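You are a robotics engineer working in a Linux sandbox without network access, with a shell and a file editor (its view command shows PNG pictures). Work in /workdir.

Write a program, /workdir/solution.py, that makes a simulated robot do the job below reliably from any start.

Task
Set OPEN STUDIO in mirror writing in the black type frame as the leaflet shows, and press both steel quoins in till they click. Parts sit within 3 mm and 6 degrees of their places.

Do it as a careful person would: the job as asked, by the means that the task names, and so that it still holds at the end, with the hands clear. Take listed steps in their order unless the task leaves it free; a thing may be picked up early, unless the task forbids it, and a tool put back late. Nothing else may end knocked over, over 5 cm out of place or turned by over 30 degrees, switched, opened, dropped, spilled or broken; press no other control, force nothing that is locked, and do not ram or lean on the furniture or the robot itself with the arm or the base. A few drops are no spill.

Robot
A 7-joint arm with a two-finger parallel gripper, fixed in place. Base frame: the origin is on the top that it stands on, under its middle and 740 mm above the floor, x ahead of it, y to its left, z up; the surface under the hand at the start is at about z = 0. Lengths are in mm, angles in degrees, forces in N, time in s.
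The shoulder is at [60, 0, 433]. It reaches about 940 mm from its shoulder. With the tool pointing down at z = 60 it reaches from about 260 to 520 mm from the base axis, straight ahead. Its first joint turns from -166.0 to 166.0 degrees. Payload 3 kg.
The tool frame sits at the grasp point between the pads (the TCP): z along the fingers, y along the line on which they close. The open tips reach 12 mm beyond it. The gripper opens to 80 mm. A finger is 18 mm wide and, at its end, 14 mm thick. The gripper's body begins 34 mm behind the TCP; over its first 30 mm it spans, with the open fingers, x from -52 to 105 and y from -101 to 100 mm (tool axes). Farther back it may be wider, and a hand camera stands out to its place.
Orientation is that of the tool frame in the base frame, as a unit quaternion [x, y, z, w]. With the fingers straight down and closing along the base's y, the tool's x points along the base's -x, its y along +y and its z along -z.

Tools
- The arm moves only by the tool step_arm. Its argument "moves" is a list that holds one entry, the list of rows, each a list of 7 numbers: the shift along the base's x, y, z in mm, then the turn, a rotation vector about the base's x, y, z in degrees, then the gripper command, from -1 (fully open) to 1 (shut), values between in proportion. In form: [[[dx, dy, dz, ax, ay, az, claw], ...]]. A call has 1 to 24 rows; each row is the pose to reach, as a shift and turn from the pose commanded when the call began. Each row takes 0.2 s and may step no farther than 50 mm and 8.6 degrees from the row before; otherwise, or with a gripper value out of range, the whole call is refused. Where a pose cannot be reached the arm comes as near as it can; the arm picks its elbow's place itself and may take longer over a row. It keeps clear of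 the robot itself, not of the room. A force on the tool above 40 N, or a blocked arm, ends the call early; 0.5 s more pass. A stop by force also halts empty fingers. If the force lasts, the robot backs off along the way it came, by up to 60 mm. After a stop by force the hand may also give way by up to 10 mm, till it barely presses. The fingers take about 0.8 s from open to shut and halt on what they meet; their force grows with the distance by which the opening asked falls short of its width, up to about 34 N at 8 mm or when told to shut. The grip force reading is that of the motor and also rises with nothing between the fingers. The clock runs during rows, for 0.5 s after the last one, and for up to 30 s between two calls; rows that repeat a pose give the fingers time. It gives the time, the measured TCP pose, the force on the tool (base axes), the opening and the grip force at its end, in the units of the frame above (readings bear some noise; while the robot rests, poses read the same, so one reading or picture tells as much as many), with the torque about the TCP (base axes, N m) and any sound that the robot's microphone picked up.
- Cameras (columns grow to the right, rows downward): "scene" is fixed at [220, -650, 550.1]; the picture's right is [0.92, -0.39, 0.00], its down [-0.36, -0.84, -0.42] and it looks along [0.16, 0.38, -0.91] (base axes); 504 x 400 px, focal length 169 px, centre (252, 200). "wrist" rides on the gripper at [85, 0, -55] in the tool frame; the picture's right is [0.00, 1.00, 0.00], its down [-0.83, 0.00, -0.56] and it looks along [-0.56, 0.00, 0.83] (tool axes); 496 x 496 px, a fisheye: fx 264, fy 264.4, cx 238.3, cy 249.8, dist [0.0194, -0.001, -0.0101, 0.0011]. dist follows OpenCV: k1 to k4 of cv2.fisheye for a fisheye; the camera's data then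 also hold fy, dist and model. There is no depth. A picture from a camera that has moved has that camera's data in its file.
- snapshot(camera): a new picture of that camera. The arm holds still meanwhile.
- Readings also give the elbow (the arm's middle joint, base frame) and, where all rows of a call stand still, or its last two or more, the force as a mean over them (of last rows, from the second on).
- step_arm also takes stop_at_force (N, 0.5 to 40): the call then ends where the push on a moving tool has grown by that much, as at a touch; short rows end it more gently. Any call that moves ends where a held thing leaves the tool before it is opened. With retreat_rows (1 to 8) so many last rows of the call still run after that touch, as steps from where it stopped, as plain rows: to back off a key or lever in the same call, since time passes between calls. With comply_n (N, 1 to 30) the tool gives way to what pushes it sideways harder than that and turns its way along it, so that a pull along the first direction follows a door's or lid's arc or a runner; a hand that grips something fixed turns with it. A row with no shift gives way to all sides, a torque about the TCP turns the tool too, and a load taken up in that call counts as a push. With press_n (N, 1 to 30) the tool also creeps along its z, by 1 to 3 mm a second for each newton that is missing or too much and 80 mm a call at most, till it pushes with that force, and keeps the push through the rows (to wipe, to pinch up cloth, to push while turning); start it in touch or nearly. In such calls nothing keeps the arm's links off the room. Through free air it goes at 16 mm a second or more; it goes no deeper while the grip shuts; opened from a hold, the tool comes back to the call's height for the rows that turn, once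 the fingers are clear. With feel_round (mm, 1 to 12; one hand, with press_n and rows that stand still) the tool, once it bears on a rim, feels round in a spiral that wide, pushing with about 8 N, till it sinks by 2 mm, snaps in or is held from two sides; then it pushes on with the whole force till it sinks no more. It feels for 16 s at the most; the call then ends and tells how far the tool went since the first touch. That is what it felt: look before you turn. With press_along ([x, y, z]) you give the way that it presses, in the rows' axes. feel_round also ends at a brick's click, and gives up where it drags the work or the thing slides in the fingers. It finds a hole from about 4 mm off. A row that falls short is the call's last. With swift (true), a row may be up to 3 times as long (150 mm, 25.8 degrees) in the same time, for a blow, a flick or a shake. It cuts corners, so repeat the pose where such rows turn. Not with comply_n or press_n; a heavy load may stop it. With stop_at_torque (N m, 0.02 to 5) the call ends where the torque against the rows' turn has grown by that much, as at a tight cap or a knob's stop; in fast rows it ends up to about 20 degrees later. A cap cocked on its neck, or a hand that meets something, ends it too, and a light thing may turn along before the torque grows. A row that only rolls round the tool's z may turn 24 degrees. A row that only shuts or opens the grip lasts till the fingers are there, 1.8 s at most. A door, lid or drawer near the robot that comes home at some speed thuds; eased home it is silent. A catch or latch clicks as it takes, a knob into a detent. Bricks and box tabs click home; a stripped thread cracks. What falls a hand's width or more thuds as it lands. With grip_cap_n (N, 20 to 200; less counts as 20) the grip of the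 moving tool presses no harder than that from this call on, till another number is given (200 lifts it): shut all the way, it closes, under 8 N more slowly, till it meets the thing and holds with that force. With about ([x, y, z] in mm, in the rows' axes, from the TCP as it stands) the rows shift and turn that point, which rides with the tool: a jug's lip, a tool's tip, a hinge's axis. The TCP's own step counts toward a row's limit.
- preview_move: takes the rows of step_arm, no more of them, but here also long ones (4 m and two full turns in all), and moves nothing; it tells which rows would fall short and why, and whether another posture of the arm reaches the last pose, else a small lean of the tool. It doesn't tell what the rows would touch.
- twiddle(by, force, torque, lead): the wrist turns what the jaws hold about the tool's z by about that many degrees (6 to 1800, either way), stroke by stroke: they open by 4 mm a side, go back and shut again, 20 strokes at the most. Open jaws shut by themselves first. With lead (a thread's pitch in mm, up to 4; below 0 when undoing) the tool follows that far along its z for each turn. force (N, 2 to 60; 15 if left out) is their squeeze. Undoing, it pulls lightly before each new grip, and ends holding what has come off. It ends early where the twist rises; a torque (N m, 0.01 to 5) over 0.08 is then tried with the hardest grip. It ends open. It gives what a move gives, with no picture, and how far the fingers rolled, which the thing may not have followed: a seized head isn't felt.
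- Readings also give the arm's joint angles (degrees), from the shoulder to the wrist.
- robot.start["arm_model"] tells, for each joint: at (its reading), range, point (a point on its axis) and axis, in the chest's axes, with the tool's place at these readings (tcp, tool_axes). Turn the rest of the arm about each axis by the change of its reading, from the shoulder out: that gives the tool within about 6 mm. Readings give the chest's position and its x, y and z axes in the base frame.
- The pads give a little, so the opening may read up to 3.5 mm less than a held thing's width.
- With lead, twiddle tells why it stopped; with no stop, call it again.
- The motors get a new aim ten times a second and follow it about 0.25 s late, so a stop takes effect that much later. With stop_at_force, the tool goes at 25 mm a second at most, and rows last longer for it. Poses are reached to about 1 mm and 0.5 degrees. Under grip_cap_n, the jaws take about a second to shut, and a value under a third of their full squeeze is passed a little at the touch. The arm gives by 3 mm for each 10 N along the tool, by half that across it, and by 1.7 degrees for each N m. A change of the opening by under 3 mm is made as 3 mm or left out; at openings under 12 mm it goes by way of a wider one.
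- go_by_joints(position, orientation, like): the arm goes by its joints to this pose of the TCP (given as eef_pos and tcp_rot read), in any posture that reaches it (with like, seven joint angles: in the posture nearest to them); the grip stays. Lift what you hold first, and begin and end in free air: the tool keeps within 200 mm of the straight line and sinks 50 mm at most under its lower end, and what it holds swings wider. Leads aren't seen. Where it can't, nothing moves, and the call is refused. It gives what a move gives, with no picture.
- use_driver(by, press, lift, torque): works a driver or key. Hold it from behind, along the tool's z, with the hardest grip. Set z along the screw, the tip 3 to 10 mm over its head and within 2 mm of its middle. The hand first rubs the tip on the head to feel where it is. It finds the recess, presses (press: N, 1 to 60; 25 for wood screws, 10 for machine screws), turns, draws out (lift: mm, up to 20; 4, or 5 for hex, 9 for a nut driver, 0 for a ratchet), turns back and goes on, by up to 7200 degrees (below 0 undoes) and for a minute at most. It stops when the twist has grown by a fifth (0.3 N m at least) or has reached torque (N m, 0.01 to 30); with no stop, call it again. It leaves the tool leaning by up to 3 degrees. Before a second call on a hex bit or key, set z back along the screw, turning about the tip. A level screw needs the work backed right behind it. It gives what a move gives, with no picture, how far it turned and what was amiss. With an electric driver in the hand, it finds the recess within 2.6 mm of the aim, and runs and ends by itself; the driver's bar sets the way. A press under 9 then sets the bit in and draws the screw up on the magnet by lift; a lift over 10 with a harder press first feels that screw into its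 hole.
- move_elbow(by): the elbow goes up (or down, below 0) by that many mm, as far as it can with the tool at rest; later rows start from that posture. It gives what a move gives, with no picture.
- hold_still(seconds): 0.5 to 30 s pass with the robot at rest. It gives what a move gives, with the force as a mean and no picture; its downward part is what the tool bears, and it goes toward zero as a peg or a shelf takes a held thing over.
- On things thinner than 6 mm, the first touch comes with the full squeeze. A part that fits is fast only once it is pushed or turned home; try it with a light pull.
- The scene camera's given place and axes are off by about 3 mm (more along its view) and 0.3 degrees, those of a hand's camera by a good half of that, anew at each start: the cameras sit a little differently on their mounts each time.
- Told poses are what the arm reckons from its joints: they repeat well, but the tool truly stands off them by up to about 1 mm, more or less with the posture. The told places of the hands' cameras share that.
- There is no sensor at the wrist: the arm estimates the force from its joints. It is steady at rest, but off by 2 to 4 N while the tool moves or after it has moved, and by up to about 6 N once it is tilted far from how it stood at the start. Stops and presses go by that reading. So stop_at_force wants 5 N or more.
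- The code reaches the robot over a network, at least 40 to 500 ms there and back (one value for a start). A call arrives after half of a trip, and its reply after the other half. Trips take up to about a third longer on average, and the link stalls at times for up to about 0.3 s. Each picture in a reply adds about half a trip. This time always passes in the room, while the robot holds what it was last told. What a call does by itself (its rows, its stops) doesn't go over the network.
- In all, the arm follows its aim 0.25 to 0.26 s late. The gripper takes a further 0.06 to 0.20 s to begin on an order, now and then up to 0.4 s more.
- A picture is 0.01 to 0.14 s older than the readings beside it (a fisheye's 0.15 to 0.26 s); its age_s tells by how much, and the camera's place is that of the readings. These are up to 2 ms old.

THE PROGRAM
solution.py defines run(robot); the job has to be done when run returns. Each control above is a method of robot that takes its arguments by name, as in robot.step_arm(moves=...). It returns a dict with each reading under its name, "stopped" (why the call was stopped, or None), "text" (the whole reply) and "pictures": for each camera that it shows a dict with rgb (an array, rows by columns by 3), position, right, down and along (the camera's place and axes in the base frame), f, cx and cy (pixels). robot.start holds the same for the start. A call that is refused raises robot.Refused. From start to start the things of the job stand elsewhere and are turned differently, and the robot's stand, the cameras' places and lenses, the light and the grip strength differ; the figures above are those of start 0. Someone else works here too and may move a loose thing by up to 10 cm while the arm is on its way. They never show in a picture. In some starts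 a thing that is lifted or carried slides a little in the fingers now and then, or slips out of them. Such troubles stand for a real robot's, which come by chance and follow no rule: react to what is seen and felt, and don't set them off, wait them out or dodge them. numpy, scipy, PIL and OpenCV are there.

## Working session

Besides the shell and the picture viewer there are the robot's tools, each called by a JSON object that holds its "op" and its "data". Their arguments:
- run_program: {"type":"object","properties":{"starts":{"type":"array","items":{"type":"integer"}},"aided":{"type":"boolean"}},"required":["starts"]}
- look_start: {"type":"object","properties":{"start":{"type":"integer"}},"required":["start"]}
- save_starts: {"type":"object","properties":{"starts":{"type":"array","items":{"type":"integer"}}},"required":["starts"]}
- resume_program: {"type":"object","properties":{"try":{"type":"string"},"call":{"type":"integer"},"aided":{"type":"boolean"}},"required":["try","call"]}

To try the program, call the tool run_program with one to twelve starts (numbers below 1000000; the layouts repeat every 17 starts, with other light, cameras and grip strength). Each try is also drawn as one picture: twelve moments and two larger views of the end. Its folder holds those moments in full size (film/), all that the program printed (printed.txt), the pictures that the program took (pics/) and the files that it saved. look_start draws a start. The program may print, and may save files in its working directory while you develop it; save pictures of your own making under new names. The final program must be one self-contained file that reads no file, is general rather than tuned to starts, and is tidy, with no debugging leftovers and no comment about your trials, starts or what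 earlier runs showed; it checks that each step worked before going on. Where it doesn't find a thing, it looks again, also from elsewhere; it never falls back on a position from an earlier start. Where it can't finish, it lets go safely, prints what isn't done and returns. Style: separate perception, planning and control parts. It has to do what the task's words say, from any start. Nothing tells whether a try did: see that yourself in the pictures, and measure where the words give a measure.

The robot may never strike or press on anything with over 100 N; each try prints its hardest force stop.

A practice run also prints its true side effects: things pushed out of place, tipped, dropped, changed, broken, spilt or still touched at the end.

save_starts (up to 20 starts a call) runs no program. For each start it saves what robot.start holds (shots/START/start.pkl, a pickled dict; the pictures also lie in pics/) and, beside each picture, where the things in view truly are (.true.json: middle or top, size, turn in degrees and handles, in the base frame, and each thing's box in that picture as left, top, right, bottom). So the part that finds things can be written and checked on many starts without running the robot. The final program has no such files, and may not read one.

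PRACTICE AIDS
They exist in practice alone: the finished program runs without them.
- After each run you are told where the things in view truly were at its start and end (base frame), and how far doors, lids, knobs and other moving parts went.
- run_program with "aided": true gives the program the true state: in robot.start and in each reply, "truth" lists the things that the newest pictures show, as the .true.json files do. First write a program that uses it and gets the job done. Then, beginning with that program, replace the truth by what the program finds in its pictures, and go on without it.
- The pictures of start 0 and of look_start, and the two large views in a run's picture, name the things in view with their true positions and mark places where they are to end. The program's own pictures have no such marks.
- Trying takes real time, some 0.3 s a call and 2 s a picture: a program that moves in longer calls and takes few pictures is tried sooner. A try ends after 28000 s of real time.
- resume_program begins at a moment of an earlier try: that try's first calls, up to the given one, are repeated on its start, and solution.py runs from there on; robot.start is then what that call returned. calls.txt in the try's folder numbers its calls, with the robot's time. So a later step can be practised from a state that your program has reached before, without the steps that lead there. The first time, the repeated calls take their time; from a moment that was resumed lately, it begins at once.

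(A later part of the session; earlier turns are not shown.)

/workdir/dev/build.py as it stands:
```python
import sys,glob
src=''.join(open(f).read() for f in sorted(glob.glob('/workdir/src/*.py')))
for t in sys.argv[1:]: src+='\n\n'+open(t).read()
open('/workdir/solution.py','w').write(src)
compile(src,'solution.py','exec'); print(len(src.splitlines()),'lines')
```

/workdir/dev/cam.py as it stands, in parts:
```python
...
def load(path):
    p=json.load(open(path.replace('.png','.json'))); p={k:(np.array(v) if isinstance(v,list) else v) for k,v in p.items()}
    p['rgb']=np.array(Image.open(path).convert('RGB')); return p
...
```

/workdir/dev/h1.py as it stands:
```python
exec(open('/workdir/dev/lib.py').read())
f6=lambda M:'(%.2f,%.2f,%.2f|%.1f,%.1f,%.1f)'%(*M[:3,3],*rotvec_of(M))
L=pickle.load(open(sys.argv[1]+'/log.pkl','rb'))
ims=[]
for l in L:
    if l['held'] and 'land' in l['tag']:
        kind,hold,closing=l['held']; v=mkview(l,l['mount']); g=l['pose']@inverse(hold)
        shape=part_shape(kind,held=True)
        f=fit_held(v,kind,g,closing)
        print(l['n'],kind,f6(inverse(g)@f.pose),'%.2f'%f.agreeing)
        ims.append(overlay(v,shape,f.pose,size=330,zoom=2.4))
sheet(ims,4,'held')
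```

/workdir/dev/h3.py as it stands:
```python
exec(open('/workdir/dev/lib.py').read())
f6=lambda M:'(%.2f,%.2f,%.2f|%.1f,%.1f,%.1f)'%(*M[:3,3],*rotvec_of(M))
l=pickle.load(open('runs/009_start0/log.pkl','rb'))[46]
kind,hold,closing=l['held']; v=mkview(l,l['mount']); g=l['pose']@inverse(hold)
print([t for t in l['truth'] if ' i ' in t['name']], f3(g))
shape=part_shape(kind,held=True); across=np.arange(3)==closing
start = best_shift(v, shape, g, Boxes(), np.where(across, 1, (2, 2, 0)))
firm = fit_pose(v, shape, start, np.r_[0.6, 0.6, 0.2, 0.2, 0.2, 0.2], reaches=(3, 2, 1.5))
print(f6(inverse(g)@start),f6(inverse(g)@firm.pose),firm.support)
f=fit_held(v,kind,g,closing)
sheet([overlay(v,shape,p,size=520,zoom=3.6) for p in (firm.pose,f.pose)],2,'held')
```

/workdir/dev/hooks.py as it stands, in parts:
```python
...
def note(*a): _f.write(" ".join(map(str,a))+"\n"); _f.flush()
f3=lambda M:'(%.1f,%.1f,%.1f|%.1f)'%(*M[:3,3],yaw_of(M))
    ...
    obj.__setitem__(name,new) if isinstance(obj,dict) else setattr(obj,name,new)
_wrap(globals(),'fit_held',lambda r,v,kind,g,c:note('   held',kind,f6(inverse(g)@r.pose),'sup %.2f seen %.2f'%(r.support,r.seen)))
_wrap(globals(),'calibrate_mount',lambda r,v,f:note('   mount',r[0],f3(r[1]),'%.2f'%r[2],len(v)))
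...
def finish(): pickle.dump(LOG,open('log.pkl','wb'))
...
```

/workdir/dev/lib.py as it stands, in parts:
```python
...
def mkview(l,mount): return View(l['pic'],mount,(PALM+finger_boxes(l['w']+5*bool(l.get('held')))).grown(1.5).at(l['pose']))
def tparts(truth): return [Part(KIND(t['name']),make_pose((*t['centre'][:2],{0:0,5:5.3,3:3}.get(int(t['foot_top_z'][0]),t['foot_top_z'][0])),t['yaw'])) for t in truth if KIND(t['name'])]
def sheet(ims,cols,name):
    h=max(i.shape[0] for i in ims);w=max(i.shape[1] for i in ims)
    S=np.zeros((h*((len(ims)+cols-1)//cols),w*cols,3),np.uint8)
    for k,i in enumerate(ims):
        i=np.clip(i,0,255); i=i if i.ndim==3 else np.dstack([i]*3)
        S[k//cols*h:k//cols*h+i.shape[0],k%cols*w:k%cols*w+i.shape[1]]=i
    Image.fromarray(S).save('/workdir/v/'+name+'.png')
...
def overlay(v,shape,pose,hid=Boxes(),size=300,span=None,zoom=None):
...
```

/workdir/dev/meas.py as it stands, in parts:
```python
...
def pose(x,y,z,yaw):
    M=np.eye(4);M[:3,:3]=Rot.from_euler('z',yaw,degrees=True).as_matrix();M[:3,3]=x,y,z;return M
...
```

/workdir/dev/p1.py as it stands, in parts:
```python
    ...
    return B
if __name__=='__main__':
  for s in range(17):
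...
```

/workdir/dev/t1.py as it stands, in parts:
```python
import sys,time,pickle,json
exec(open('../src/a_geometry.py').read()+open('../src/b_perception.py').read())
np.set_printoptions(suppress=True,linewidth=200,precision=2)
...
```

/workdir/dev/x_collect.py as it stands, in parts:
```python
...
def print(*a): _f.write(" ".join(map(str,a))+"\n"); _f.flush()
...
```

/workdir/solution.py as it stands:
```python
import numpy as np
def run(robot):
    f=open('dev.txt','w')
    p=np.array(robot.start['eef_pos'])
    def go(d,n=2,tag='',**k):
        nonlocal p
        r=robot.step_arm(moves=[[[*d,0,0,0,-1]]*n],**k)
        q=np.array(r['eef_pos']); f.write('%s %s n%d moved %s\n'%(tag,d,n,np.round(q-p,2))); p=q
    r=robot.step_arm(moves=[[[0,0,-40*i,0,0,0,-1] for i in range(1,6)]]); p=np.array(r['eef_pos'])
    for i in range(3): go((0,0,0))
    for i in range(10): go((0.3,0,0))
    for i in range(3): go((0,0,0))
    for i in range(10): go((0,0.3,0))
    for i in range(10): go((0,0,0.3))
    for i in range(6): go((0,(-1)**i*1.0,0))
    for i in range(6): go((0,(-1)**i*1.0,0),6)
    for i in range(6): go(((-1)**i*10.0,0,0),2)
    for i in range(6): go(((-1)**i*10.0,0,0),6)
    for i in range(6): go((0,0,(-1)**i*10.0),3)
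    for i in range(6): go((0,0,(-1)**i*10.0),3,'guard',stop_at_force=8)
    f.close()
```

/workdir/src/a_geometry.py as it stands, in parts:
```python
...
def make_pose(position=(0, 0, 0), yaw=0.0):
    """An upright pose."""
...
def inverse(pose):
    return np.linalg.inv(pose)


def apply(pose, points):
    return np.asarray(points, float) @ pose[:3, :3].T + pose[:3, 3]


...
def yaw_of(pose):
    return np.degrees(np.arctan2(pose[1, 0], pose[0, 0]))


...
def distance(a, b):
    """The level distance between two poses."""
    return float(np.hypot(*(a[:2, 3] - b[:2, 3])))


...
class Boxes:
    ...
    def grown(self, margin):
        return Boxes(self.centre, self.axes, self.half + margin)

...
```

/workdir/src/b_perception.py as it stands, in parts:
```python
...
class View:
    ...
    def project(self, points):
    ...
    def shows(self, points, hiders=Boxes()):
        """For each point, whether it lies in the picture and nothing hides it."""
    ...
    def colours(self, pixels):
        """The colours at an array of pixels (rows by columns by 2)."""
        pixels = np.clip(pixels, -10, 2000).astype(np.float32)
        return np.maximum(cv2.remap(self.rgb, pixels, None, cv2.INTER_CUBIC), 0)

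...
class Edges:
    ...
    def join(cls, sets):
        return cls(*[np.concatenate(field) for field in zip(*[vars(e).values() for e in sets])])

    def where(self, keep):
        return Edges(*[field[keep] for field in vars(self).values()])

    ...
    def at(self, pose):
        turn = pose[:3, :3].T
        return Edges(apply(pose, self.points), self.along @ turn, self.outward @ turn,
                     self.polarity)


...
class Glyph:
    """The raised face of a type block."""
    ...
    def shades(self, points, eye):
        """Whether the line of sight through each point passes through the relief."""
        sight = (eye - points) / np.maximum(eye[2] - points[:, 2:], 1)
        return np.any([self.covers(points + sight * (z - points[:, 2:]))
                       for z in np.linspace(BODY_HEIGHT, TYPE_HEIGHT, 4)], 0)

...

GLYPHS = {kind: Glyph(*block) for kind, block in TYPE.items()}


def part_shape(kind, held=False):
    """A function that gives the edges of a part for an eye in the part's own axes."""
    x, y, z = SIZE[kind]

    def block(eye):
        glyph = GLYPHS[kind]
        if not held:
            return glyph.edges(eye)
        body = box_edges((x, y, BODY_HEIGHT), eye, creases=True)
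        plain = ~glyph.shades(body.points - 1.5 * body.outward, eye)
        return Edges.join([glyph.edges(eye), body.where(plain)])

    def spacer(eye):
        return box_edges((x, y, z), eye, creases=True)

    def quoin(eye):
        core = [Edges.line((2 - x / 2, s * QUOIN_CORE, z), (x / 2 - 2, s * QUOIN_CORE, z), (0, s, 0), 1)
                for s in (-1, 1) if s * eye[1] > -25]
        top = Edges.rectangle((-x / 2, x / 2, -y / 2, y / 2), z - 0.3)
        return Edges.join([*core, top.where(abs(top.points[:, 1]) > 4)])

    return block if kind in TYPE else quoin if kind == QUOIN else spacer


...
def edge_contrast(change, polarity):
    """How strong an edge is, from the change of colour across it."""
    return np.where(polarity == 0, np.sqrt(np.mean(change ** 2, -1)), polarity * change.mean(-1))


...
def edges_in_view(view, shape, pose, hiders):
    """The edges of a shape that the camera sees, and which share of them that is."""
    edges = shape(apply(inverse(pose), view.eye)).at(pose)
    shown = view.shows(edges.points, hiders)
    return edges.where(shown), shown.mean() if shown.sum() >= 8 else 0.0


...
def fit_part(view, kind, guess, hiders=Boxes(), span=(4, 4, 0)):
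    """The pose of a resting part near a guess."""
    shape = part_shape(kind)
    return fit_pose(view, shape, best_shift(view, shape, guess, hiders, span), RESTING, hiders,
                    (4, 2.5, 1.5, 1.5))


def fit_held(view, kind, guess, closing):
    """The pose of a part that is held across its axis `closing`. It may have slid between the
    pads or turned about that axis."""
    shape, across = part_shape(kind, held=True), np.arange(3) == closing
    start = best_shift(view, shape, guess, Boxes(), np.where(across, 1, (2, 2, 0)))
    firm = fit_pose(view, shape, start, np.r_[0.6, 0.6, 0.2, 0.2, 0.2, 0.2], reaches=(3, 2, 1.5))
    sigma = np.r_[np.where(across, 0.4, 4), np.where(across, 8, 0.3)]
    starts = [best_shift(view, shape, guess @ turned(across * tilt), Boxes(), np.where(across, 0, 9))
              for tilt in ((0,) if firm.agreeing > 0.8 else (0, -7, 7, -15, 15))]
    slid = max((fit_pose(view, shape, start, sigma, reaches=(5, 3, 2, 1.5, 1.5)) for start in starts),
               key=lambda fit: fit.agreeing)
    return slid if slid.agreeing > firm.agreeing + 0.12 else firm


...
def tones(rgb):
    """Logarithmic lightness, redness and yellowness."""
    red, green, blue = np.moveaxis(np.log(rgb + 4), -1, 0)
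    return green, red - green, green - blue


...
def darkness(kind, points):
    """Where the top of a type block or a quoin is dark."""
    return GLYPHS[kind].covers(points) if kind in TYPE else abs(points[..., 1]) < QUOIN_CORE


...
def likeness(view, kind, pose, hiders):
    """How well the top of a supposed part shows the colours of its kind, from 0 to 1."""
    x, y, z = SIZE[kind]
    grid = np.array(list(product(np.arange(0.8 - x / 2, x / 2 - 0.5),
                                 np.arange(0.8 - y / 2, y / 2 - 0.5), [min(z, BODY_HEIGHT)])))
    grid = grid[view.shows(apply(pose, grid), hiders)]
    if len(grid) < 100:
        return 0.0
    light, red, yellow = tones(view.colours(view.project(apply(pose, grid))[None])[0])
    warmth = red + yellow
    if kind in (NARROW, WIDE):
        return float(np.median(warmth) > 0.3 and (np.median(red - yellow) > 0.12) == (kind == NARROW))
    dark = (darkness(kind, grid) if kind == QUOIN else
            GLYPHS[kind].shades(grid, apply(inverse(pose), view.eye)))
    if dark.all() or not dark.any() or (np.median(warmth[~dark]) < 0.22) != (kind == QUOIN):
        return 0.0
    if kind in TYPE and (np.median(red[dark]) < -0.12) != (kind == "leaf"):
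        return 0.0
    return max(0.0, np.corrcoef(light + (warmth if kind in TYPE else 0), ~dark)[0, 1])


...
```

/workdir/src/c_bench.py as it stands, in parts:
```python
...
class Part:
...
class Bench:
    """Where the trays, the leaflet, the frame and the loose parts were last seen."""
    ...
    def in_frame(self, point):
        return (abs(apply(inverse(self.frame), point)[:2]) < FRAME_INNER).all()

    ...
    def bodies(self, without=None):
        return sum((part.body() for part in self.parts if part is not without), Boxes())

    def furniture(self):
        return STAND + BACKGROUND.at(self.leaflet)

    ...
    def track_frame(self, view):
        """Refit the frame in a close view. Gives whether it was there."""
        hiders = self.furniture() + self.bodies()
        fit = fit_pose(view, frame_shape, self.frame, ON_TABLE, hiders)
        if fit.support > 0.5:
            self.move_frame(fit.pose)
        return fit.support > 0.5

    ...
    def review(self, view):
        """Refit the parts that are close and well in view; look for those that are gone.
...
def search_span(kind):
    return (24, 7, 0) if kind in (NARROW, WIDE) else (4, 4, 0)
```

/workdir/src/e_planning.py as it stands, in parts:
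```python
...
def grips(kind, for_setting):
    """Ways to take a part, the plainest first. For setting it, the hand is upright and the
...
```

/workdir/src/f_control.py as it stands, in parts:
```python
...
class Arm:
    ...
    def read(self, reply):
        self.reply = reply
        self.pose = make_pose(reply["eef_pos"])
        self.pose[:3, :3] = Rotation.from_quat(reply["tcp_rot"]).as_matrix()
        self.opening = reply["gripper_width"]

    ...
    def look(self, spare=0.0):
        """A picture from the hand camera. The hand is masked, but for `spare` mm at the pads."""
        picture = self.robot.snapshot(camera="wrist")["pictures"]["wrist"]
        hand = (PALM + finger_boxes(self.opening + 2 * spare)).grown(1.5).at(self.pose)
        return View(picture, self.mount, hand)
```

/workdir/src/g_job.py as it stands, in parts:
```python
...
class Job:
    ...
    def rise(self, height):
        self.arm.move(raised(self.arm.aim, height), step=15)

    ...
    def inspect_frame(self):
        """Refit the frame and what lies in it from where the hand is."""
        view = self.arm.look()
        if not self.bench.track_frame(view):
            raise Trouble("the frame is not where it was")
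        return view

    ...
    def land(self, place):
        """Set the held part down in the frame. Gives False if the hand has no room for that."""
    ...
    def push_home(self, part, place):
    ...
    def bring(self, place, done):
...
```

View /workdir/v/held.png

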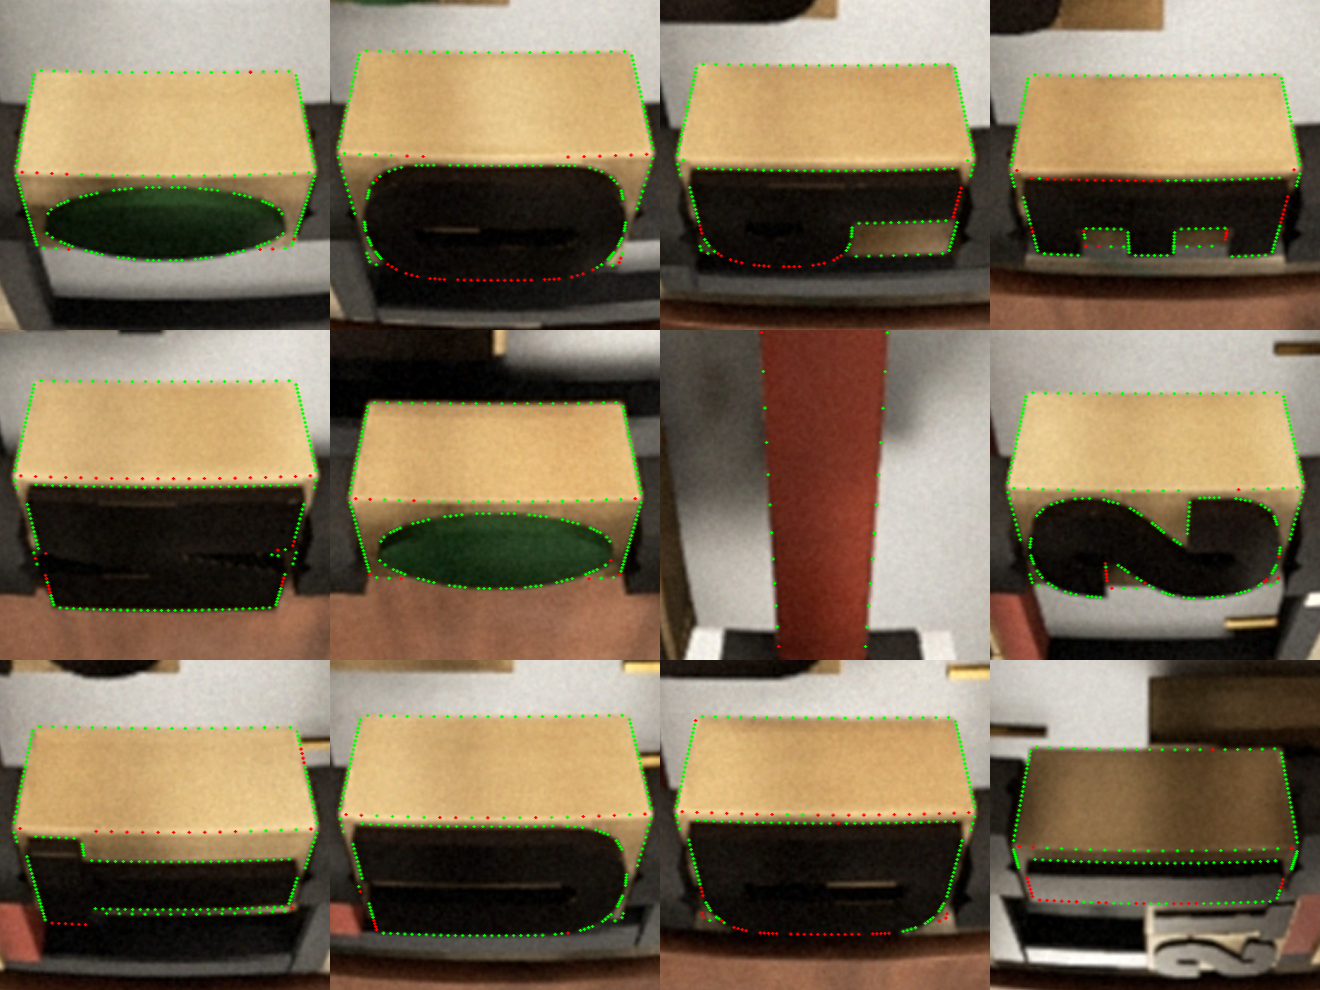

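```bash
cd /workdir && python3 - <<'EOF'
p='src/g_job.py'; s=open(p).read()
s=s.replace("""        view = self.arm.look()
        if not self.bench.track_frame(view):""","""        view = self.arm.look(2.5 if self.held else 0)
        if not self.bench.track_frame(view):""")
open(p,'w').write(s)
p='dev/hooks.py'; s=open(p).read()
s=s.replace("'sup %.2f seen %.2f'%(r.support,r.seen)","'agree %.2f seen %.2f'%(r.agreeing,r.seen)")
open(p,'w').write(s)
import pickle
l=pickle.load(open('/workdir/runs/009_start0/log.pkl','rb'))[46]
st={k:l[k] for k in('mount','bench','held','w')}
import numpy as np
np.set_printoptions(threshold=100000,precision=6,suppress=True)
open('dev/st.py','w').write('from numpy import array\nST='+repr(st).replace('np.float64','float')+'\n')
EOF
cat > dev/x2.py <<'EOF'
def run(robot):
    job=Job(robot); l=ST; b=l['bench']; arm=job.arm
    arm.mount=l['mount']; bench=job.bench=Bench(b['trays'],b['leaflet'],b['frame']); bench.parts=[Part(*p) for p in b['parts']]
    arm.claw=1.0
    part=job.held=[p for p in bench.parts if p.kind=='I'][0]; job.hold=l['held'][1]; job.grip=grips('I',True)[0]
    done=[p for p in bench.parts if bench.in_frame(p.pose[:3,3])]
    try:
        job.land(job.places[11]); job.push_home(part,job.places[11])
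        for place in job.places[12:15]:
            note('== place',place.kind,f3(place.home))
            for _ in range(6):
                try:
                    part=job.bring(place,done)
                    if part:
                        job.rise(13); bench.review(job.inspect_frame())
                        if place.kind!=QUOIN: job.push_home(part,place)
                        done.append(part); break
                except Trouble as t:
                    note('TROUBLE',t)
                    if job.held: raise
            else: break
    except Exception: note(traceback.format_exc())
    finally: finish()
EOF
python3 dev/build.py dev/hooks.py dev/st.py dev/x2.py
```

```text
1631 lines
```

{"op": "resume_program", "data": {"try": "runs/009_start0", "call": 500, "aided": true}}

```text
start 0: the program ran to its end; ended at 746 s after 40 calls; force stops 0; side effects: none; picture: runs/011_start0/film.png
truly, at the start (base frame, mm): type frame middle [311.0, -456.0, 9.0], turned -89.0 degrees; leaf block middle [321.0, -280.0, 17.0], turned -90.0 degrees; letter o block middle [321.0, -200.0, 17.0], turned -91.0 degrees; letter p block middle [241.0, -201.0, 17.0], turned -94.0 degrees; letter e block middle [401.0, -280.0, 17.0], turned -86.0 degrees; letter n block middle [401.0, -200.0, 17.0], turned -95.0 degrees; leaf block middle [230.0, -640.0, 17.0], turned -90.0 degrees; letter s block middle [241.0, -281.0, 17.0], turned -86.0 degrees; letter t block middle [321.0, -120.0, 17.0], turned -94.0 degrees; letter u block middle [105.0, -710.0, 12.0], turned 114.0 degrees; letter d block middle [401.0, -120.0, 17.0], turned -89.0 degrees; letter i block middle [165.0, -210.0, 12.0], turned 157.0 degrees; letter o block middle [230.0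, -760.0, 17.0], turned -91.0 degrees; narrow spacer bar middle [295.0, -705.0, 13.0], turned -90.0 degrees; wide spacer bar middle [345.0, -705.0, 13.0], turned -90.0 degrees; spring quoin middle [400.0, -650.0, 14.0], turned -90.0 degrees
truly, at the end (base frame, mm): type frame middle [311.0, -456.0, 9.0], turned -89.0 degrees; leaf block middle [360.0, -525.0, 15.0], turned -89.0 degrees; letter o block middle [360.0, -497.0, 15.0], turned -89.0 degrees; letter p block middle [359.0, -468.0, 15.0], turned -89.0 degrees; letter e block middle [359.0, -445.0, 15.0], turned -89.0 degrees; letter n block middle [359.0, -417.0, 15.0], turned -89.0 degrees; leaf block middle [358.0, -388.0, 15.0], turned -89.0 degrees; letter s block middle [306.0, -523.0, 15.0], turned -89.0 degrees; letter t block middle [305.0, -497.0, 15.0], turned -89.0 degrees; letter u block middle [305.0, -471.0, 15.0], turned -89.0 degrees; letter d block middle [305.0, -441.0, 15.0], turned -89.0 degrees; letter i block middle [305.0, -418.0, 15.0], turned 91.0 degrees; letter o block middle [230.0, -760.0, 17.0], turned -91.0 degrees; narrow spacer bar middle [332.0, -456.0, 11.0], turned -89.0 degrees; wide spacer bar middle [345.0, -705.0, 13.0], turned -90.0 degrees; spring quoin middle [400.0, -650.0, 14.0], turned -90.0 degrees
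```

```bash
cd /workdir; cut -c1-200 runs/011_start0/dev.txt; tail -3 runs/011_start0/calls.txt
```

```text
2   704s travel 2 F[-41.83 -26.15  51.28] f [-0.1 -0.5  0.7] w 42.2 34.2   [-55  38  -4 135  15   7  16]
3   snap 0 inspect_frame/land
   frame moved (0.4,-0.1,0.0|0.0)
   held I (0.81,-0.63,0.13|-0.1,0.0,0.1) agree 0.92 seen 1.00
4   706s land 2 F[-44.96 -25.92  47.05] f [-0.4  0.3  1.1] w 42.2 34.3   
5   709s lower 11 F[-45.46 -25.5   19.95] f [0.8 1.  0.8] w 42.2 34.1   
6   711s land 6 F[-42.16 -25.75  19.85] f [ 0.3 -0.1  0.3] w 42.2 34.4   
7   712s lower 2 F[-42.16 -25.45  18.75] f [0.4 1.  0.8] w 42.2 34.0   
8   713s let_go 2 F[-42.16 -25.35  18.65] f [0.3 0.8 1. ] w 47.9 0.0  {'mean force': [0.85, -0.26, 0.92]} 
9   714s rise 4 F[-42.76 -25.55  50.75] f [ 0.8 -0.2  0.8] w 47.9 0.0   
10   716s push_home 2 F[-42.66 -25.45  50.75] f [ 0.5 -0.2  1. ] w 0.0 26.1  {'mean force': [-0.08, -0.67, 0.81]} 
12   717s travel 2 F[-38.28 -62.12  62.64] f [0.1 0.4 1.7] w 0.0 26.9   [-60  36  -3 138  15   6  12]
13   720s push_home 10 F[-37.99 -62.22  30.34] f [ 0.7 -0.3  0.7] w 0.0 26.6   
14   722s push_home 8 F[-38.62 -43.41  30.24] f [ 0.5 -0.5  0.8] w 0.0 26.4   
15   724s push_home 6 F[-37.98 -40.61  30.14] f [ 0.9 -1.   0.7] w 0.0 26.4   
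16   725s push_home 2 F[-37.8  -42.62  30.14] f [0.  0.1 1.2] w 0.0 26.3   
17   726s rise 5 F[-38.2  -42.52  74.74] f [-0.4  0.8  0.8] w 0.0 26.6   
18   snap 1 inspect_frame/push_home
   frame moved (-0.3,-0.0,0.0|-0.1)
   review leF(-68.0,48.5,3.0|0.2) NF(-38.6,48.3,3.3|0.1) IF(-38.7,-5.9,2.9|0.1) DF(-15.3,-5.8,3.1|0.2)
== place O (-61.0,-5.9,3.0|0.0)
19   729s take 2 F[-37.8  -42.64  75.12] f [0.3 0.1 1. ] w 56.2 0.2  {'mean force': [0.15, 0.01, 0.79]} 
21   732s travel 10 [ 229.8 -759.    72.2] f [-0.8 -1.   1.2] w 56.2 0.1   [-69  68 -10  71  10  28  11]
22   732s travel move_elbow [ 230.3 -759.    72.4] f [-0.6 -1.4  0.9] w 56.2 0.1  {'out of reach, approached as far as the arm can': 'row 1'} [-69  68 -10  71  10  28  11]
23   snap 2 take/bring
   discover missing ['O'] wi1.00 na0.98 le0.95 le0.94 P0.93 O0.92 I0.92 T0.91 N0.91 U0.91 S0.90 E0.89 qu0.87 qu0.85 D0.79
   review 
TROUBLE the O part is not where it was
25   735s travel 4 [ 230.4 -760.4  160. ] f [0.9 0.7 0.8] w 56.2 0.0   [-72  64  -9  57   9  59   9]
26   snap 3 visit/search_at
   discover missing [] wi1.00 na0.98 le0.95 le0.94 P0.93 O0.92 I0.92 T0.91 N0.91 U0.91 S0.90 E0.89 qu0.87 qu0.85 D0.79 O0.73
27   736s take 2 [ 230.6 -760.5  160.2] f [1.  0.7 0.8] w 56.2 0.1  {'mean force': [0.95, 0.57, 0.86]} 
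29   738s travel 4 [ 230.8 -759.4   73.3] f [-0.6 -0.9  0.1] w 56.2 0.2   [-69  68 -10  71  10  28  10]
30   snap 4 take/bring
   discover missing ['O'] wi1.00 na0.98 le0.95 le0.94 P0.93 O0.92 I0.92 T0.91 N0.91 U0.91 S0.90 E0.89 qu0.87 qu0.85 D0.79
   review 
TROUBLE the O part is not where it was
32   740s travel 4 [ 230.6 -761.   159.7] f [0.9 0.  0.5] w 56.2 0.0   [-72  65  -9  57  10  59   9]
33   snap 5 visit/search_at
   discover missing [] wi1.00 na0.98 le0.95 le0.94 P0.93 O0.92 I0.92 T0.91 N0.91 U0.91 S0.90 E0.89 qu0.87 qu0.85 D0.79 O0.78
34   742s take 2 [ 230.7 -761.1  159.7] f [0.8 0.1 0.4] w 56.2 0.0  {'mean force': [0.81, -0.06, 0.31]} 
36   744s travel 4 [ 230.6 -759.3   71.6] f [-1.3 -1.5 -0.2] w 56.2 0.0   [-69  68 -10  71  10  28   9]
37   snap 6 take/bring
   discover missing ['O'] wi1.00 na0.98 le0.95 le0.94 P0.93 O0.92 I0.92 T0.91 N0.91 U0.91 S0.90 E0.89 qu0.87 qu0.85 D0.79
   review 
TROUBLE the O part is not where it was
39   746s travel 4 [ 230.6 -761.3  160.5] f [ 0.9 -0.5  0.3] w 56.2 0.0   [-72  65  -9  57  10  59   9]
40   snap 7 visit/search_at
   discover missing [] wi1.00 na0.98 le0.95 le0.94 P0.93 O0.92 I0.92 T0.91 N0.91 U0.91 S0.90 E0.89 qu0.87 qu0.85 D0.79 O0.71
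538 744.2 s preview_move
539 745.7 s step_arm
540 745.9 s snapshot
```

```bash
cd /workdir && cat > dev/h4.py <<'EOF'
exec(open('/workdir/dev/lib.py').read())
# h4 run snap kind : overlay of the believed part, and its fit
L=pickle.load(open(sys.argv[1]+'/log.pkl','rb')); ims=[]
for a in sys.argv[2:]:
    n,kind=a.split(':'); kind={'wi':WIDE,'na':NARROW,'qu':QUOIN}.get(kind,kind); l=L[int(n)]; v=mkview(l,l['mount']); b=l['bench']
    B=Bench(b['trays'],b['leaflet'],b['frame']); B.parts=[Part(*p) for p in b['parts']]
    c=[p for p in B.parts if p.kind==kind] or [p for p in tparts(l['truth']) if p.kind==kind]
    p=min(c,key=lambda p:distance(p.pose,l['pose']))
    hid=B.furniture()+FRAME_BODY.at(B.frame).grown(-1)+B.bodies(without=p).grown(-1.5)
    f=fit_part(v,kind,p.pose,hid,search_span(kind))
    print(a,f3(p.pose),f3(f.pose),'sup %.2f agr %.2f seen %.2f like %.2f'%(f.support,f.agreeing,f.seen,likeness(v,kind,f.pose,hid)),[f3(t.pose) for t in tparts(l['truth'] or []) if t.kind==kind])
    ims+=[l['pic']['rgb'],overlay(v,part_shape(kind),f.pose,hid,size=496)]
sheet(ims,4 if len(ims)>2 else 2,'h4')
EOF
OMP_NUM_THREADS=1 python3 dev/h4.py runs/011_start0 2:O
```

```text
2:O (230.6,-760.8,5.6|88.5) (230.3,-760.9,5.8|91.5) sup 0.70 agr 0.66 seen 1.00 like 0.29 ['(360.0,-497.0,3.0|-89.0)', '(230.0,-760.0,5.3|-91.0)']
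```

View /workdir/v/h4.png

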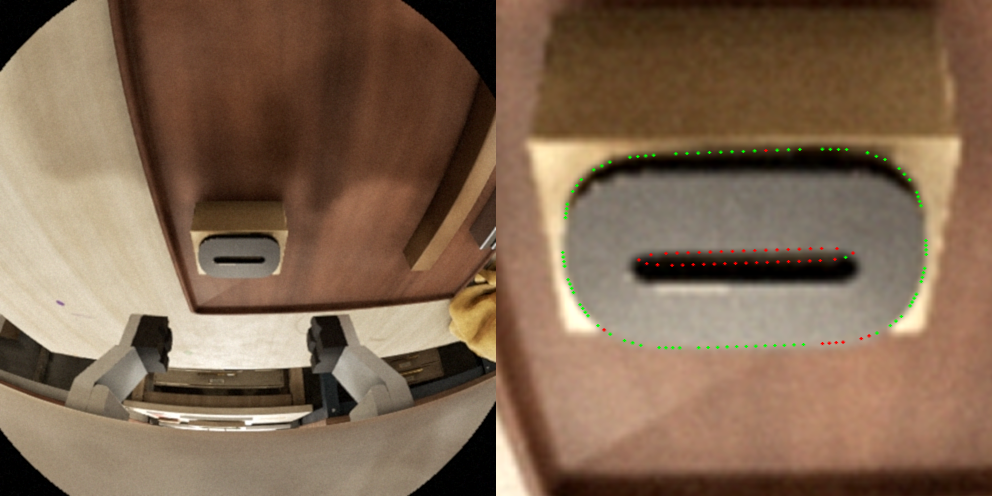

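```bash
cd /workdir && cat dev/d5.py dev/d6.py; python3 - <<'EOF'
import pickle
L=pickle.load(open('/workdir/runs/008_start18/log.pkl','rb'))
print(type(L),len(L)); 
for l in L[:40]: print({k:(v if k in('tag','w') else type(v).__name__) for k,v in l.items()}) if l is L[0] or l is L[-1] else print(l.get('tag'),end=' ')
EOF
```

```text
exec(open('/workdir/dev/lib.py').read())
runs=sorted(glob.glob('/workdir/runs/00[78]_start*/log.pkl'))[int(sys.argv[1])::2]
R=[];M=[]
for r in runs:
    D=pickle.load(open(r,'rb')); B=Bench(D['trays'],D['leaflet'],D['frame'])
    for li,l in enumerate(D['log']):
        if l['tag'][:4] not in('surv','hove') or (l['tag'][0]=='h' and li%3): continue
        v=mkview(l,D['mount']); P=tparts(l['truth']); t0=time.time()
        H=STAND+BACKGROUND.at(B.leaflet); G=list(guess_parts(v,SIZE,H)); t1=time.time(); got=set()
        for kind,top in G:
            score=0
            p=top[:3,3]
            for _ in range(2):
                z=B.floor(p); h=z+SIZE[kind][2]-(1.5 if kind in TYPE else 0); p=v.eye+(top[:3,3]-v.eye)*(h-v.eye[2])/(25-v.eye[2])
            f=fit_part(v,kind,make_pose((*p[:2],z),yaw_of(top)),H,(24,7,0) if kind in (NARROW,WIDE) else (3,3,0))
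            col=score=likeness(v,kind,f.pose,H)
            near=[q for q in P if distance(q.pose,f.pose)<4 and q.kind==kind and abs(wrap(yaw_of(q.pose)-yaw_of(f.pose),180 if kind in REVERSIBLE|{'N','S'} else 360))<4]
            if kind==QUOIN and not near and any(q.kind==QUOIN and abs(distance(q.pose,f.pose)-90)<3 for q in P): near=[None]
            over=[q.kind for q in P if distance(q.pose,f.pose)<18]
            got.update(near)
            R.append((r[14:25],li,kind,bool(near),score,f.support*score,f.seen,col,over,np.hypot(*(f.pose[:2,3]-v.eye[:2]))/(v.eye[2]-25),f.pose))
        for q in P:
            a=np.hypot(*(q.pose[:2,3]-v.eye[:2]))/(v.eye[2]-25)
            if q not in got and a<1.1 and v.shows(apply(q.pose,np.array(list(product((-.5,.5),(-.5,.5),(1,))))*SIZE[q.kind]),STAND).all(): print('miss',r[14:25],li,l['tag'],q.kind,round(a,2))
    print(r,round(t1-t0,1),round(time.time()-t1,1))
pickle.dump(R,open(f'/tmp/R{sys.argv[1]}.pkl','wb'))
exec(open('/workdir/dev/lib.py').read())
R=pickle.load(open('/tmp/R0.pkl','rb'))+pickle.load(open('/tmp/R1.pkl','rb'))
for k in SIZE:
    g=[r for r in R if r[2]==k and r[3] and r[6]>.85 and r[9]<1.1]; b=[r for r in R if r[2]==k and not r[3] and r[6]>.85 and r[7] and r[9]<1.1]
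    print(k,len(g),'score',np.percentile([r[4] for r in g],[0,50]),'sup',np.percentile([r[5] for r in g],[0,10,50]),'colfail',sum(not r[7] for r in g))
    print('    bad free',[(round(r[5],2),round(r[4],2),r[0][-2:],r[1]) for r in sorted(b,key=lambda r:-r[5]) if not r[8]][:3],' over',[(round(r[5],2),round(r[4],2),r[8][0]) for r in sorted(b,key=lambda r:-r[5]) if r[8]][:3])

W=[]
for r in R:
    if r[3] and r[6]>.85 and r[9]<1.1:
        best=max(q[5] for q in R if q[:3]==r[:3] and q[3] and distance(q[10],r[10])<5)
        o=[q for q in R if q[:2]==r[:2] and not q[3] and q[7] and q[6]>.85 and distance(q[10],r[10])<20]
        if o: q=max(o,key=lambda q:q[5]); W.append((round(best-q[5],2),r[2],q[2],round(best,2),r[0][-2:],r[1],round(float(r[9]),2)))
print(sorted(set(W))[:14])
<class 'dict'> 5Traceback (most recent call last):
  File "<stdin>", line 4, in <module>
KeyError: slice(None, 40, None)
```

```bash
cd /workdir && python3 - <<'EOF'
p='src/b_perception.py'; s=open(p).read()
s=s.replace('''def part_shape(kind, held=False):
    """A function that gives the edges of a part for an eye in the part's own axes."""''','''def part_shape(kind):
    """A function that gives the edges of a part for an eye in the part's own axes."""''')
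s=s.replace("        if not held:\n","        if np.linalg.norm(eye) > CLOSE_VIEW:\n")
s=s.replace("GLYPHS = {kind: Glyph(*block) for kind, block in TYPE.items()}\n","GLYPHS = {kind: Glyph(*block) for kind, block in TYPE.items()}\nCLOSE_VIEW = 185.0   # nearer than this, the edges of a block's body show well\n")
s=s.replace("part_shape(kind, held=True)","part_shape(kind)")
s=s.replace('''    """How strong an edge is, from the change of colour across it."""
    return np.where(polarity == 0, np.sqrt(np.mean(change ** 2, -1)), polarity * change.mean(-1))''','''    """How strong an edge is, from the change of colour across it. Warm counts as light, so that
    wood stands out even from ink that glares."""
    return np.where(polarity == 0, np.sqrt(np.mean(change ** 2, -1)),
                    polarity * (change @ (0.8, 0.35, -0.25)))''')
s=s.replace("""    light, red, yellow = tones(view.colours(view.project(apply(pose, grid))[None])[0])
""","""    rgb = view.colours(view.project(apply(pose, grid))[None])[0]
    light, red, yellow = tones(rgb)
""")
s=s.replace("""    return max(0.0, np.corrcoef(light + (warmth if kind in TYPE else 0), ~dark)[0, 1])""","""    cues = [light + warmth, rgb @ (1, 0, -1)] if kind in TYPE else [light]
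    return max(0.0, *(np.corrcoef(cue, ~dark)[0, 1] for cue in cues))""")
open(p,'w').write(s)
EOF
sed -i 's/part_shape(kind,held=True)/part_shape(kind)/' dev/h1.py dev/h3.py
cat > dev/e1.py <<'EOF'
# review quality and accuracy for true parts in logged views
exec(open('/workdir/dev/lib.py').read())
def views(paths):
    for r in paths:
        D=pickle.load(open(r+'/log.pkl','rb'))
        if isinstance(D,dict):
            for i,l in enumerate(D['log']):
                if l['tag'][:4] in('surv','hove'): yield r[5:],i,l,mkview(l,D['mount']),Bench(D['trays'],D['leaflet'],D['frame'])
        else:
            for i,l in enumerate(D):
                b=l['bench']
                if b and b['parts'] and l['truth'] and not l['held']: yield r[5:],i,l,mkview(l,l['mount']),Bench(b['trays'],b['leaflet'],b['frame'])
if __name__=='__main__':
  R=[]; rng=np.random.default_rng(0)
  for r,i,l,v,B in views(sys.argv[1:]):
    B.parts=tparts(l['truth']); fixed=B.furniture()+FRAME_BODY.at(B.frame).grown(-1)
    for p in B.parts:
        a=np.hypot(*(p.pose[:2,3]-v.eye[:2]))/(v.eye[2]-23)
        if a>1.3: continue
        hid=fixed+B.bodies(without=p).grown(-1.5)
        if edges_in_view(v,part_shape(p.kind),p.pose,hid)[1]<.6: continue
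        g=p.pose@make_pose((*rng.normal(0,1,2),0),rng.normal(0,1.5))
        f=fit_part(v,p.kind,g,hid,search_span(p.kind)); k=likeness(v,p.kind,f.pose,hid); e=inverse(p.pose)@f.pose
        R.append((r,i,p.kind,np.linalg.norm(v.eye-p.pose[:3,3])<185,B.in_frame(p.pose[:3,3]),f.support,k,np.hypot(*e[:2,3]),abs(yaw_of(e)),a))
  pickle.dump(R,open('/tmp/E.pkl','wb'))
  for close,inf in product((0,1),(0,1)):
    for grp,ks in (('type',TYPE),('spacer',(NARROW,WIDE)),('quoin',(QUOIN,))):
        S=[x for x in R if x[3]==close and x[4]==inf and x[2] in ks]
        if S: print('close' if close else 'far  ','frame' if inf else 'loose',grp,len(S),'q',np.percentile([x[5]*x[6] for x in S],[0,2,10,50]),'xy',np.percentile([x[7] for x in S],[50,95,100]),'yaw',np.percentile([x[8] for x in S],[50,95,100]))
  for x in sorted(R,key=lambda x:x[5]*x[6])[:8]+sorted(R,key=lambda x:-x[8]-x[7])[:8]: print(*x[:5],np.round(x[5:],2))
EOF
OMP_NUM_THREADS=1 python3 dev/e1.py runs/00[789]_start* runs/011_start0
```

```text
far   loose type 236 q [0.   0.61 0.7  0.84] xy [0.94 1.82 2.45] yaw [0.31 1.05 1.64]
far   loose spacer 43 q [0.69 0.72 0.8  0.96] xy [0.92 1.88 2.05] yaw [0.16 0.58 0.75]
far   loose quoin 19 q [0.73 0.74 0.77 0.84] xy [0.94 1.74 1.74] yaw [0.26 1.07 1.07]
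far   frame type 3 q [0.   0.03 0.15 0.76] xy [1.08 1.49 1.53] yaw [0.49 0.62 0.63]
close loose type 103 q [0.5  0.52 0.64 0.77] xy [0.99 1.59 3.18] yaw [0.24 0.72 1.88]
close loose spacer 69 q [0.   0.37 0.64 0.77] xy [0.83 1.99 3.95] yaw [0.2  0.63 3.63]
close loose quoin 27 q [0.58 0.64 0.72 0.81] xy [0.88 1.32 1.49] yaw [0.23 0.62 0.79]
close frame type 48 q [0.61 0.67 0.71 0.79] xy [0.98 1.53 1.62] yaw [0.23 0.53 0.79]
close frame spacer 3 q [0.62 0.63 0.65 0.74] xy [ 3.64 14.07 15.23] yaw [0.19 0.27 0.28]
008_start19 7 O False False [1.   0.   1.49 0.36 1.13]
008_start31 11 wide spacer True False [0.87 0.   0.78 0.21 0.86]
011_start0 1 U False True [0.75 0.   1.53 0.63 1.3 ]
008_start30 14 wide spacer True False [0.37 1.   0.55 2.54 0.65]
008_start21 13 wide spacer True False [0.37 1.   1.13 2.22 0.67]
008_start18 10 wide spacer True False [0.44 1.   2.48 0.63 0.85]
008_start18 11 U True False [0.75 0.66 1.03 0.02 0.86]
008_start18 9 U True False [0.7  0.73 1.32 0.23 1.07]
009_start0 39 narrow spacer True True [ 0.62  1.   15.23  0.19  1.08]
009_start0 24 narrow spacer True False [0.52 1.   3.95 3.63 0.65]
009_start0 29 narrow spacer True True [0.86 1.   3.64 0.28 0.9 ]
009_start0 6 E False False [0.93 0.83 2.35 1.16 1.2 ]
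008_start19 6 E False False [0.83 0.85 1.84 1.64 1.11]
008_start21 13 wide spacer True False [0.37 1.   1.13 2.22 0.67]
008_start18 7 O False False [0.94 0.78 1.82 1.47 1.13]
008_start20 15 T True False [0.67 0.92 3.18 0.1  0.35]
```

```bash
cd /workdir && cat > dev/e2.py <<'EOF'
exec(open('/workdir/dev/e1.py').read().split("if __name__")[0])
ims=[]
for a in sys.argv[1:]:
    run,n,kind=a.split(':'); kind={'wi':WIDE,'na':NARROW,'qu':QUOIN}.get(kind,kind)
    r,i,l,v,B=[x for x in views(['runs/'+run]) if x[1]==int(n)][0]
    B.parts=tparts(l['truth']); p=min((p for p in B.parts if p.kind==kind),key=lambda p:np.hypot(*(p.pose[:2,3]-v.eye[:2])))
    hid=B.furniture()+FRAME_BODY.at(B.frame).grown(-1)+B.bodies(without=p).grown(-1.5)
    f=fit_part(v,kind,p.pose@make_pose((1,1,0),1),hid,search_span(kind))
    print(a,f3(inverse(p.pose)@f.pose),'sup %.2f agr %.2f seen %.2f like %.2f'%(f.support,f.agreeing,f.seen,likeness(v,kind,f.pose,hid)))
    ims+=[overlay(v,part_shape(kind),f.pose,hid,size=420)]
sheet(ims,3,'e2')
EOF
OMP_NUM_THREADS=1 python3 dev/e2.py 008_start30:14:wi 009_start0:24:na 008_start31:11:wi 008_start19:7:O 009_start0:39:na 008_start18:10:wi
```

```text
008_start30:14:wi (0.0,-0.4,-0.2|0.0) sup 0.87 agr 0.92 seen 0.79 like 1.00
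009_start0:24:na (0.9,0.5,0.1|-0.1) sup 0.97 agr 0.98 seen 0.71 like 1.00
008_start31:11:wi (0.8,-0.1,-0.1|-0.2) sup 0.87 agr 0.88 seen 1.00 like 0.00
008_start19:7:O (1.4,-0.4,-0.1|0.5) sup 1.00 agr 1.00 seen 1.00 like 0.00
009_start0:39:na (15.1,1.7,-0.0|0.2) sup 0.62 agr 0.63 seen 0.80 like 1.00
008_start18:10:wi (2.4,-0.2,-0.2|0.4) sup 0.86 agr 0.89 seen 1.00 like 1.00
```

View /workdir/v/e2.png

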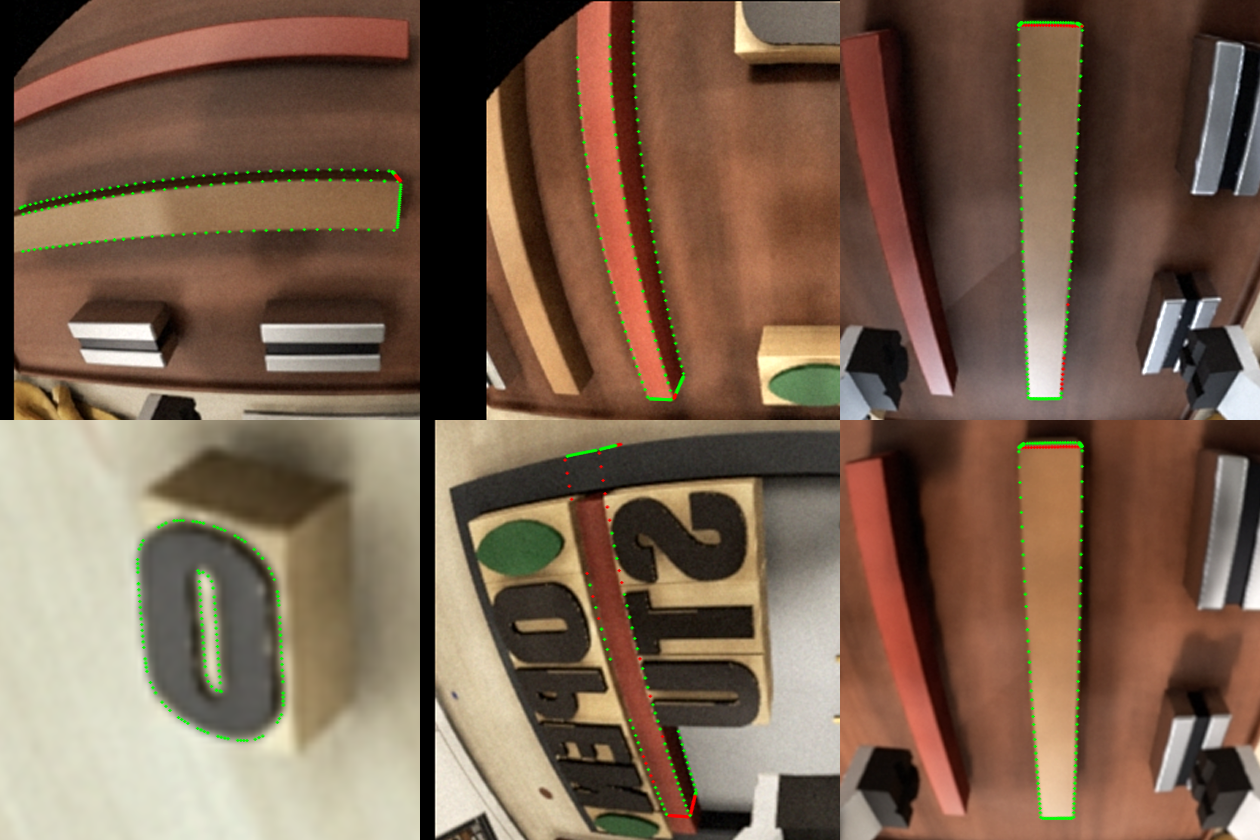

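```bash
cd /workdir && cat > dev/e3.py <<'EOF'
exec(open('/workdir/dev/e1.py').read().split("if __name__")[0])
for r in sorted(glob.glob('runs/00[789]_start*')):
    D=pickle.load(open(r+'/log.pkl','rb'))
    if isinstance(D,dict): Ls=[l for l in D['log'] if l['tag'][:3]=='cal']; m=D['mount']; F=D['frame']
    else: Ls=D[1:5]; m=D[-1]['mount']; F=D[6]['bench']['frame']
    pts=apply(F,np.array(list(product(range(-60,61,10),range(-40,51,10),[BED]))))
    cs=[]
    for l in Ls:
        v=mkview(l,m); cs.append(np.median(v.colours(v.project(pts[v.shows(pts)])[None])[0],0))
    bed=np.median(cs,0); gain=bed.mean()/bed; S={}
    for _,i,l,v,B in views([r]):
        v.rgb=v.rgb*gain.astype(np.float32)
        for p in tparts(l['truth']):
            if np.hypot(*(p.pose[:2,3]-v.eye[:2]))/(v.eye[2]-23)>1.3 or B.in_frame(p.pose[:3,3]): continue
            f=fit_part(v,p.kind,p.pose,STAND)
            if f.seen<.8 or f.support<.6: continue
            x,y,z=SIZE[p.kind]
            grid=np.array(list(product(np.arange(0.8-x/2,x/2-.5),np.arange(0.8-y/2,y/2-.5),[min(z,20)]))); grid=grid[v.shows(apply(f.pose,grid),STAND)]
            li,re,ye=tones(v.colours(v.project(apply(f.pose,grid))[None])[0])
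            if p.kind in TYPE:
                d=GLYPHS[p.kind].shades(grid,apply(inverse(f.pose),v.eye)); S.setdefault('wood',[]).append(np.median((re+ye)[~d])); S.setdefault('leaf' if p.kind=='leaf' else 'ink',[]).append(np.median(re[d]))
            elif p.kind==QUOIN: S.setdefault('steel',[]).append(np.median((re+ye)[~darkness(QUOIN,grid)]))
            else: S.setdefault(p.kind[:2]+'W',[]).append(np.median(re+ye)); S.setdefault(p.kind[:2]+'H',[]).append(np.median(re-ye))
    print(r[-2:],gain,' '.join('%s %.2f..%.2f'%(k,min(S[k]),max(S[k])) for k in sorted(S)))
EOF
OMP_NUM_THREADS=1 python3 dev/e3.py
```

```text
17 [0.96 1.01 1.04] ink 0.05..0.21 leaf -0.52..-0.22 naH 0.31..0.44 naW 0.46..0.82 steel -0.00..0.01 wiH -0.05..-0.02 wiW 0.37..0.56 wood 0.34..0.51
18 [0.99 1.   1.  ] ink 0.05..0.25 leaf -0.48..-0.29 naH 0.45..0.48 naW 0.79..1.00 steel 0.03..0.06 wiH -0.06..-0.04 wiW 0.59..0.63 wood 0.34..0.56
19 [1.04 0.98 0.98] ink 0.01..0.14 leaf -0.48..-0.25 naH 0.36..0.45 naW 0.54..0.81 steel 0.01..0.02 wiH -0.04..-0.01 wiW 0.41..0.46 wood 0.27..0.48
20 [0.93 1.   1.09] ink -0.00..0.23 leaf -0.47..-0.25 naH 0.41..0.49 naW 0.67..1.05 steel -0.02..0.03 wiH -0.07..-0.03 wiW 0.50..0.59 wood 0.22..0.47
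21 [0.95 0.99 1.07] ink 0.07..0.21 leaf -0.44..-0.29 naH 0.42..0.46 naW 0.82..0.89 steel 0.05..0.06 wiH -0.06..-0.03 wiW 0.49..0.59 wood 0.23..0.54
25 [0.96 0.99 1.05] ink 0.04..0.21 leaf -0.52..-0.29 naH 0.41..0.47 naW 0.72..0.89 steel 0.02..0.02 wiH -0.06..-0.04 wiW 0.48..0.62 wood 0.26..0.52
26 [0.98 0.99 1.04] ink 0.05..0.15 leaf -0.41..-0.22 naH 0.33..0.43 naW 0.54..0.80 steel -0.00..0.02 wiH -0.05..0.00 wiW 0.42..0.55 wood 0.24..0.48
28 [0.96 1.   1.05] ink 0.10..0.19 leaf -0.28..-0.28 wood 0.36..0.48
30 [0.97 1.   1.03] ink 0.06..0.15 leaf -0.39..-0.21 naH 0.31..0.41 naW 0.53..0.75 steel -0.03..0.04 wiH -0.05..-0.04 wiW 0.40..0.54 wood 0.24..0.46
31 [1.03 1.   0.97] ink 0.02..0.18 leaf -0.50..-0.26 naH 0.32..0.50 naW 0.40..0.89 steel -0.05..-0.01 wiH -0.04..0.01 wiW 0.31..0.56 wood 0.33..0.50
t0 [0.96 0.99 1.05] ink 0.06..0.28 leaf -0.46..-0.33 naH 0.39..0.42 naW 0.68..0.84 steel -0.00..0.03 wiH -0.09..-0.07 wiW 0.49..0.54 wood 0.27..0.58
```

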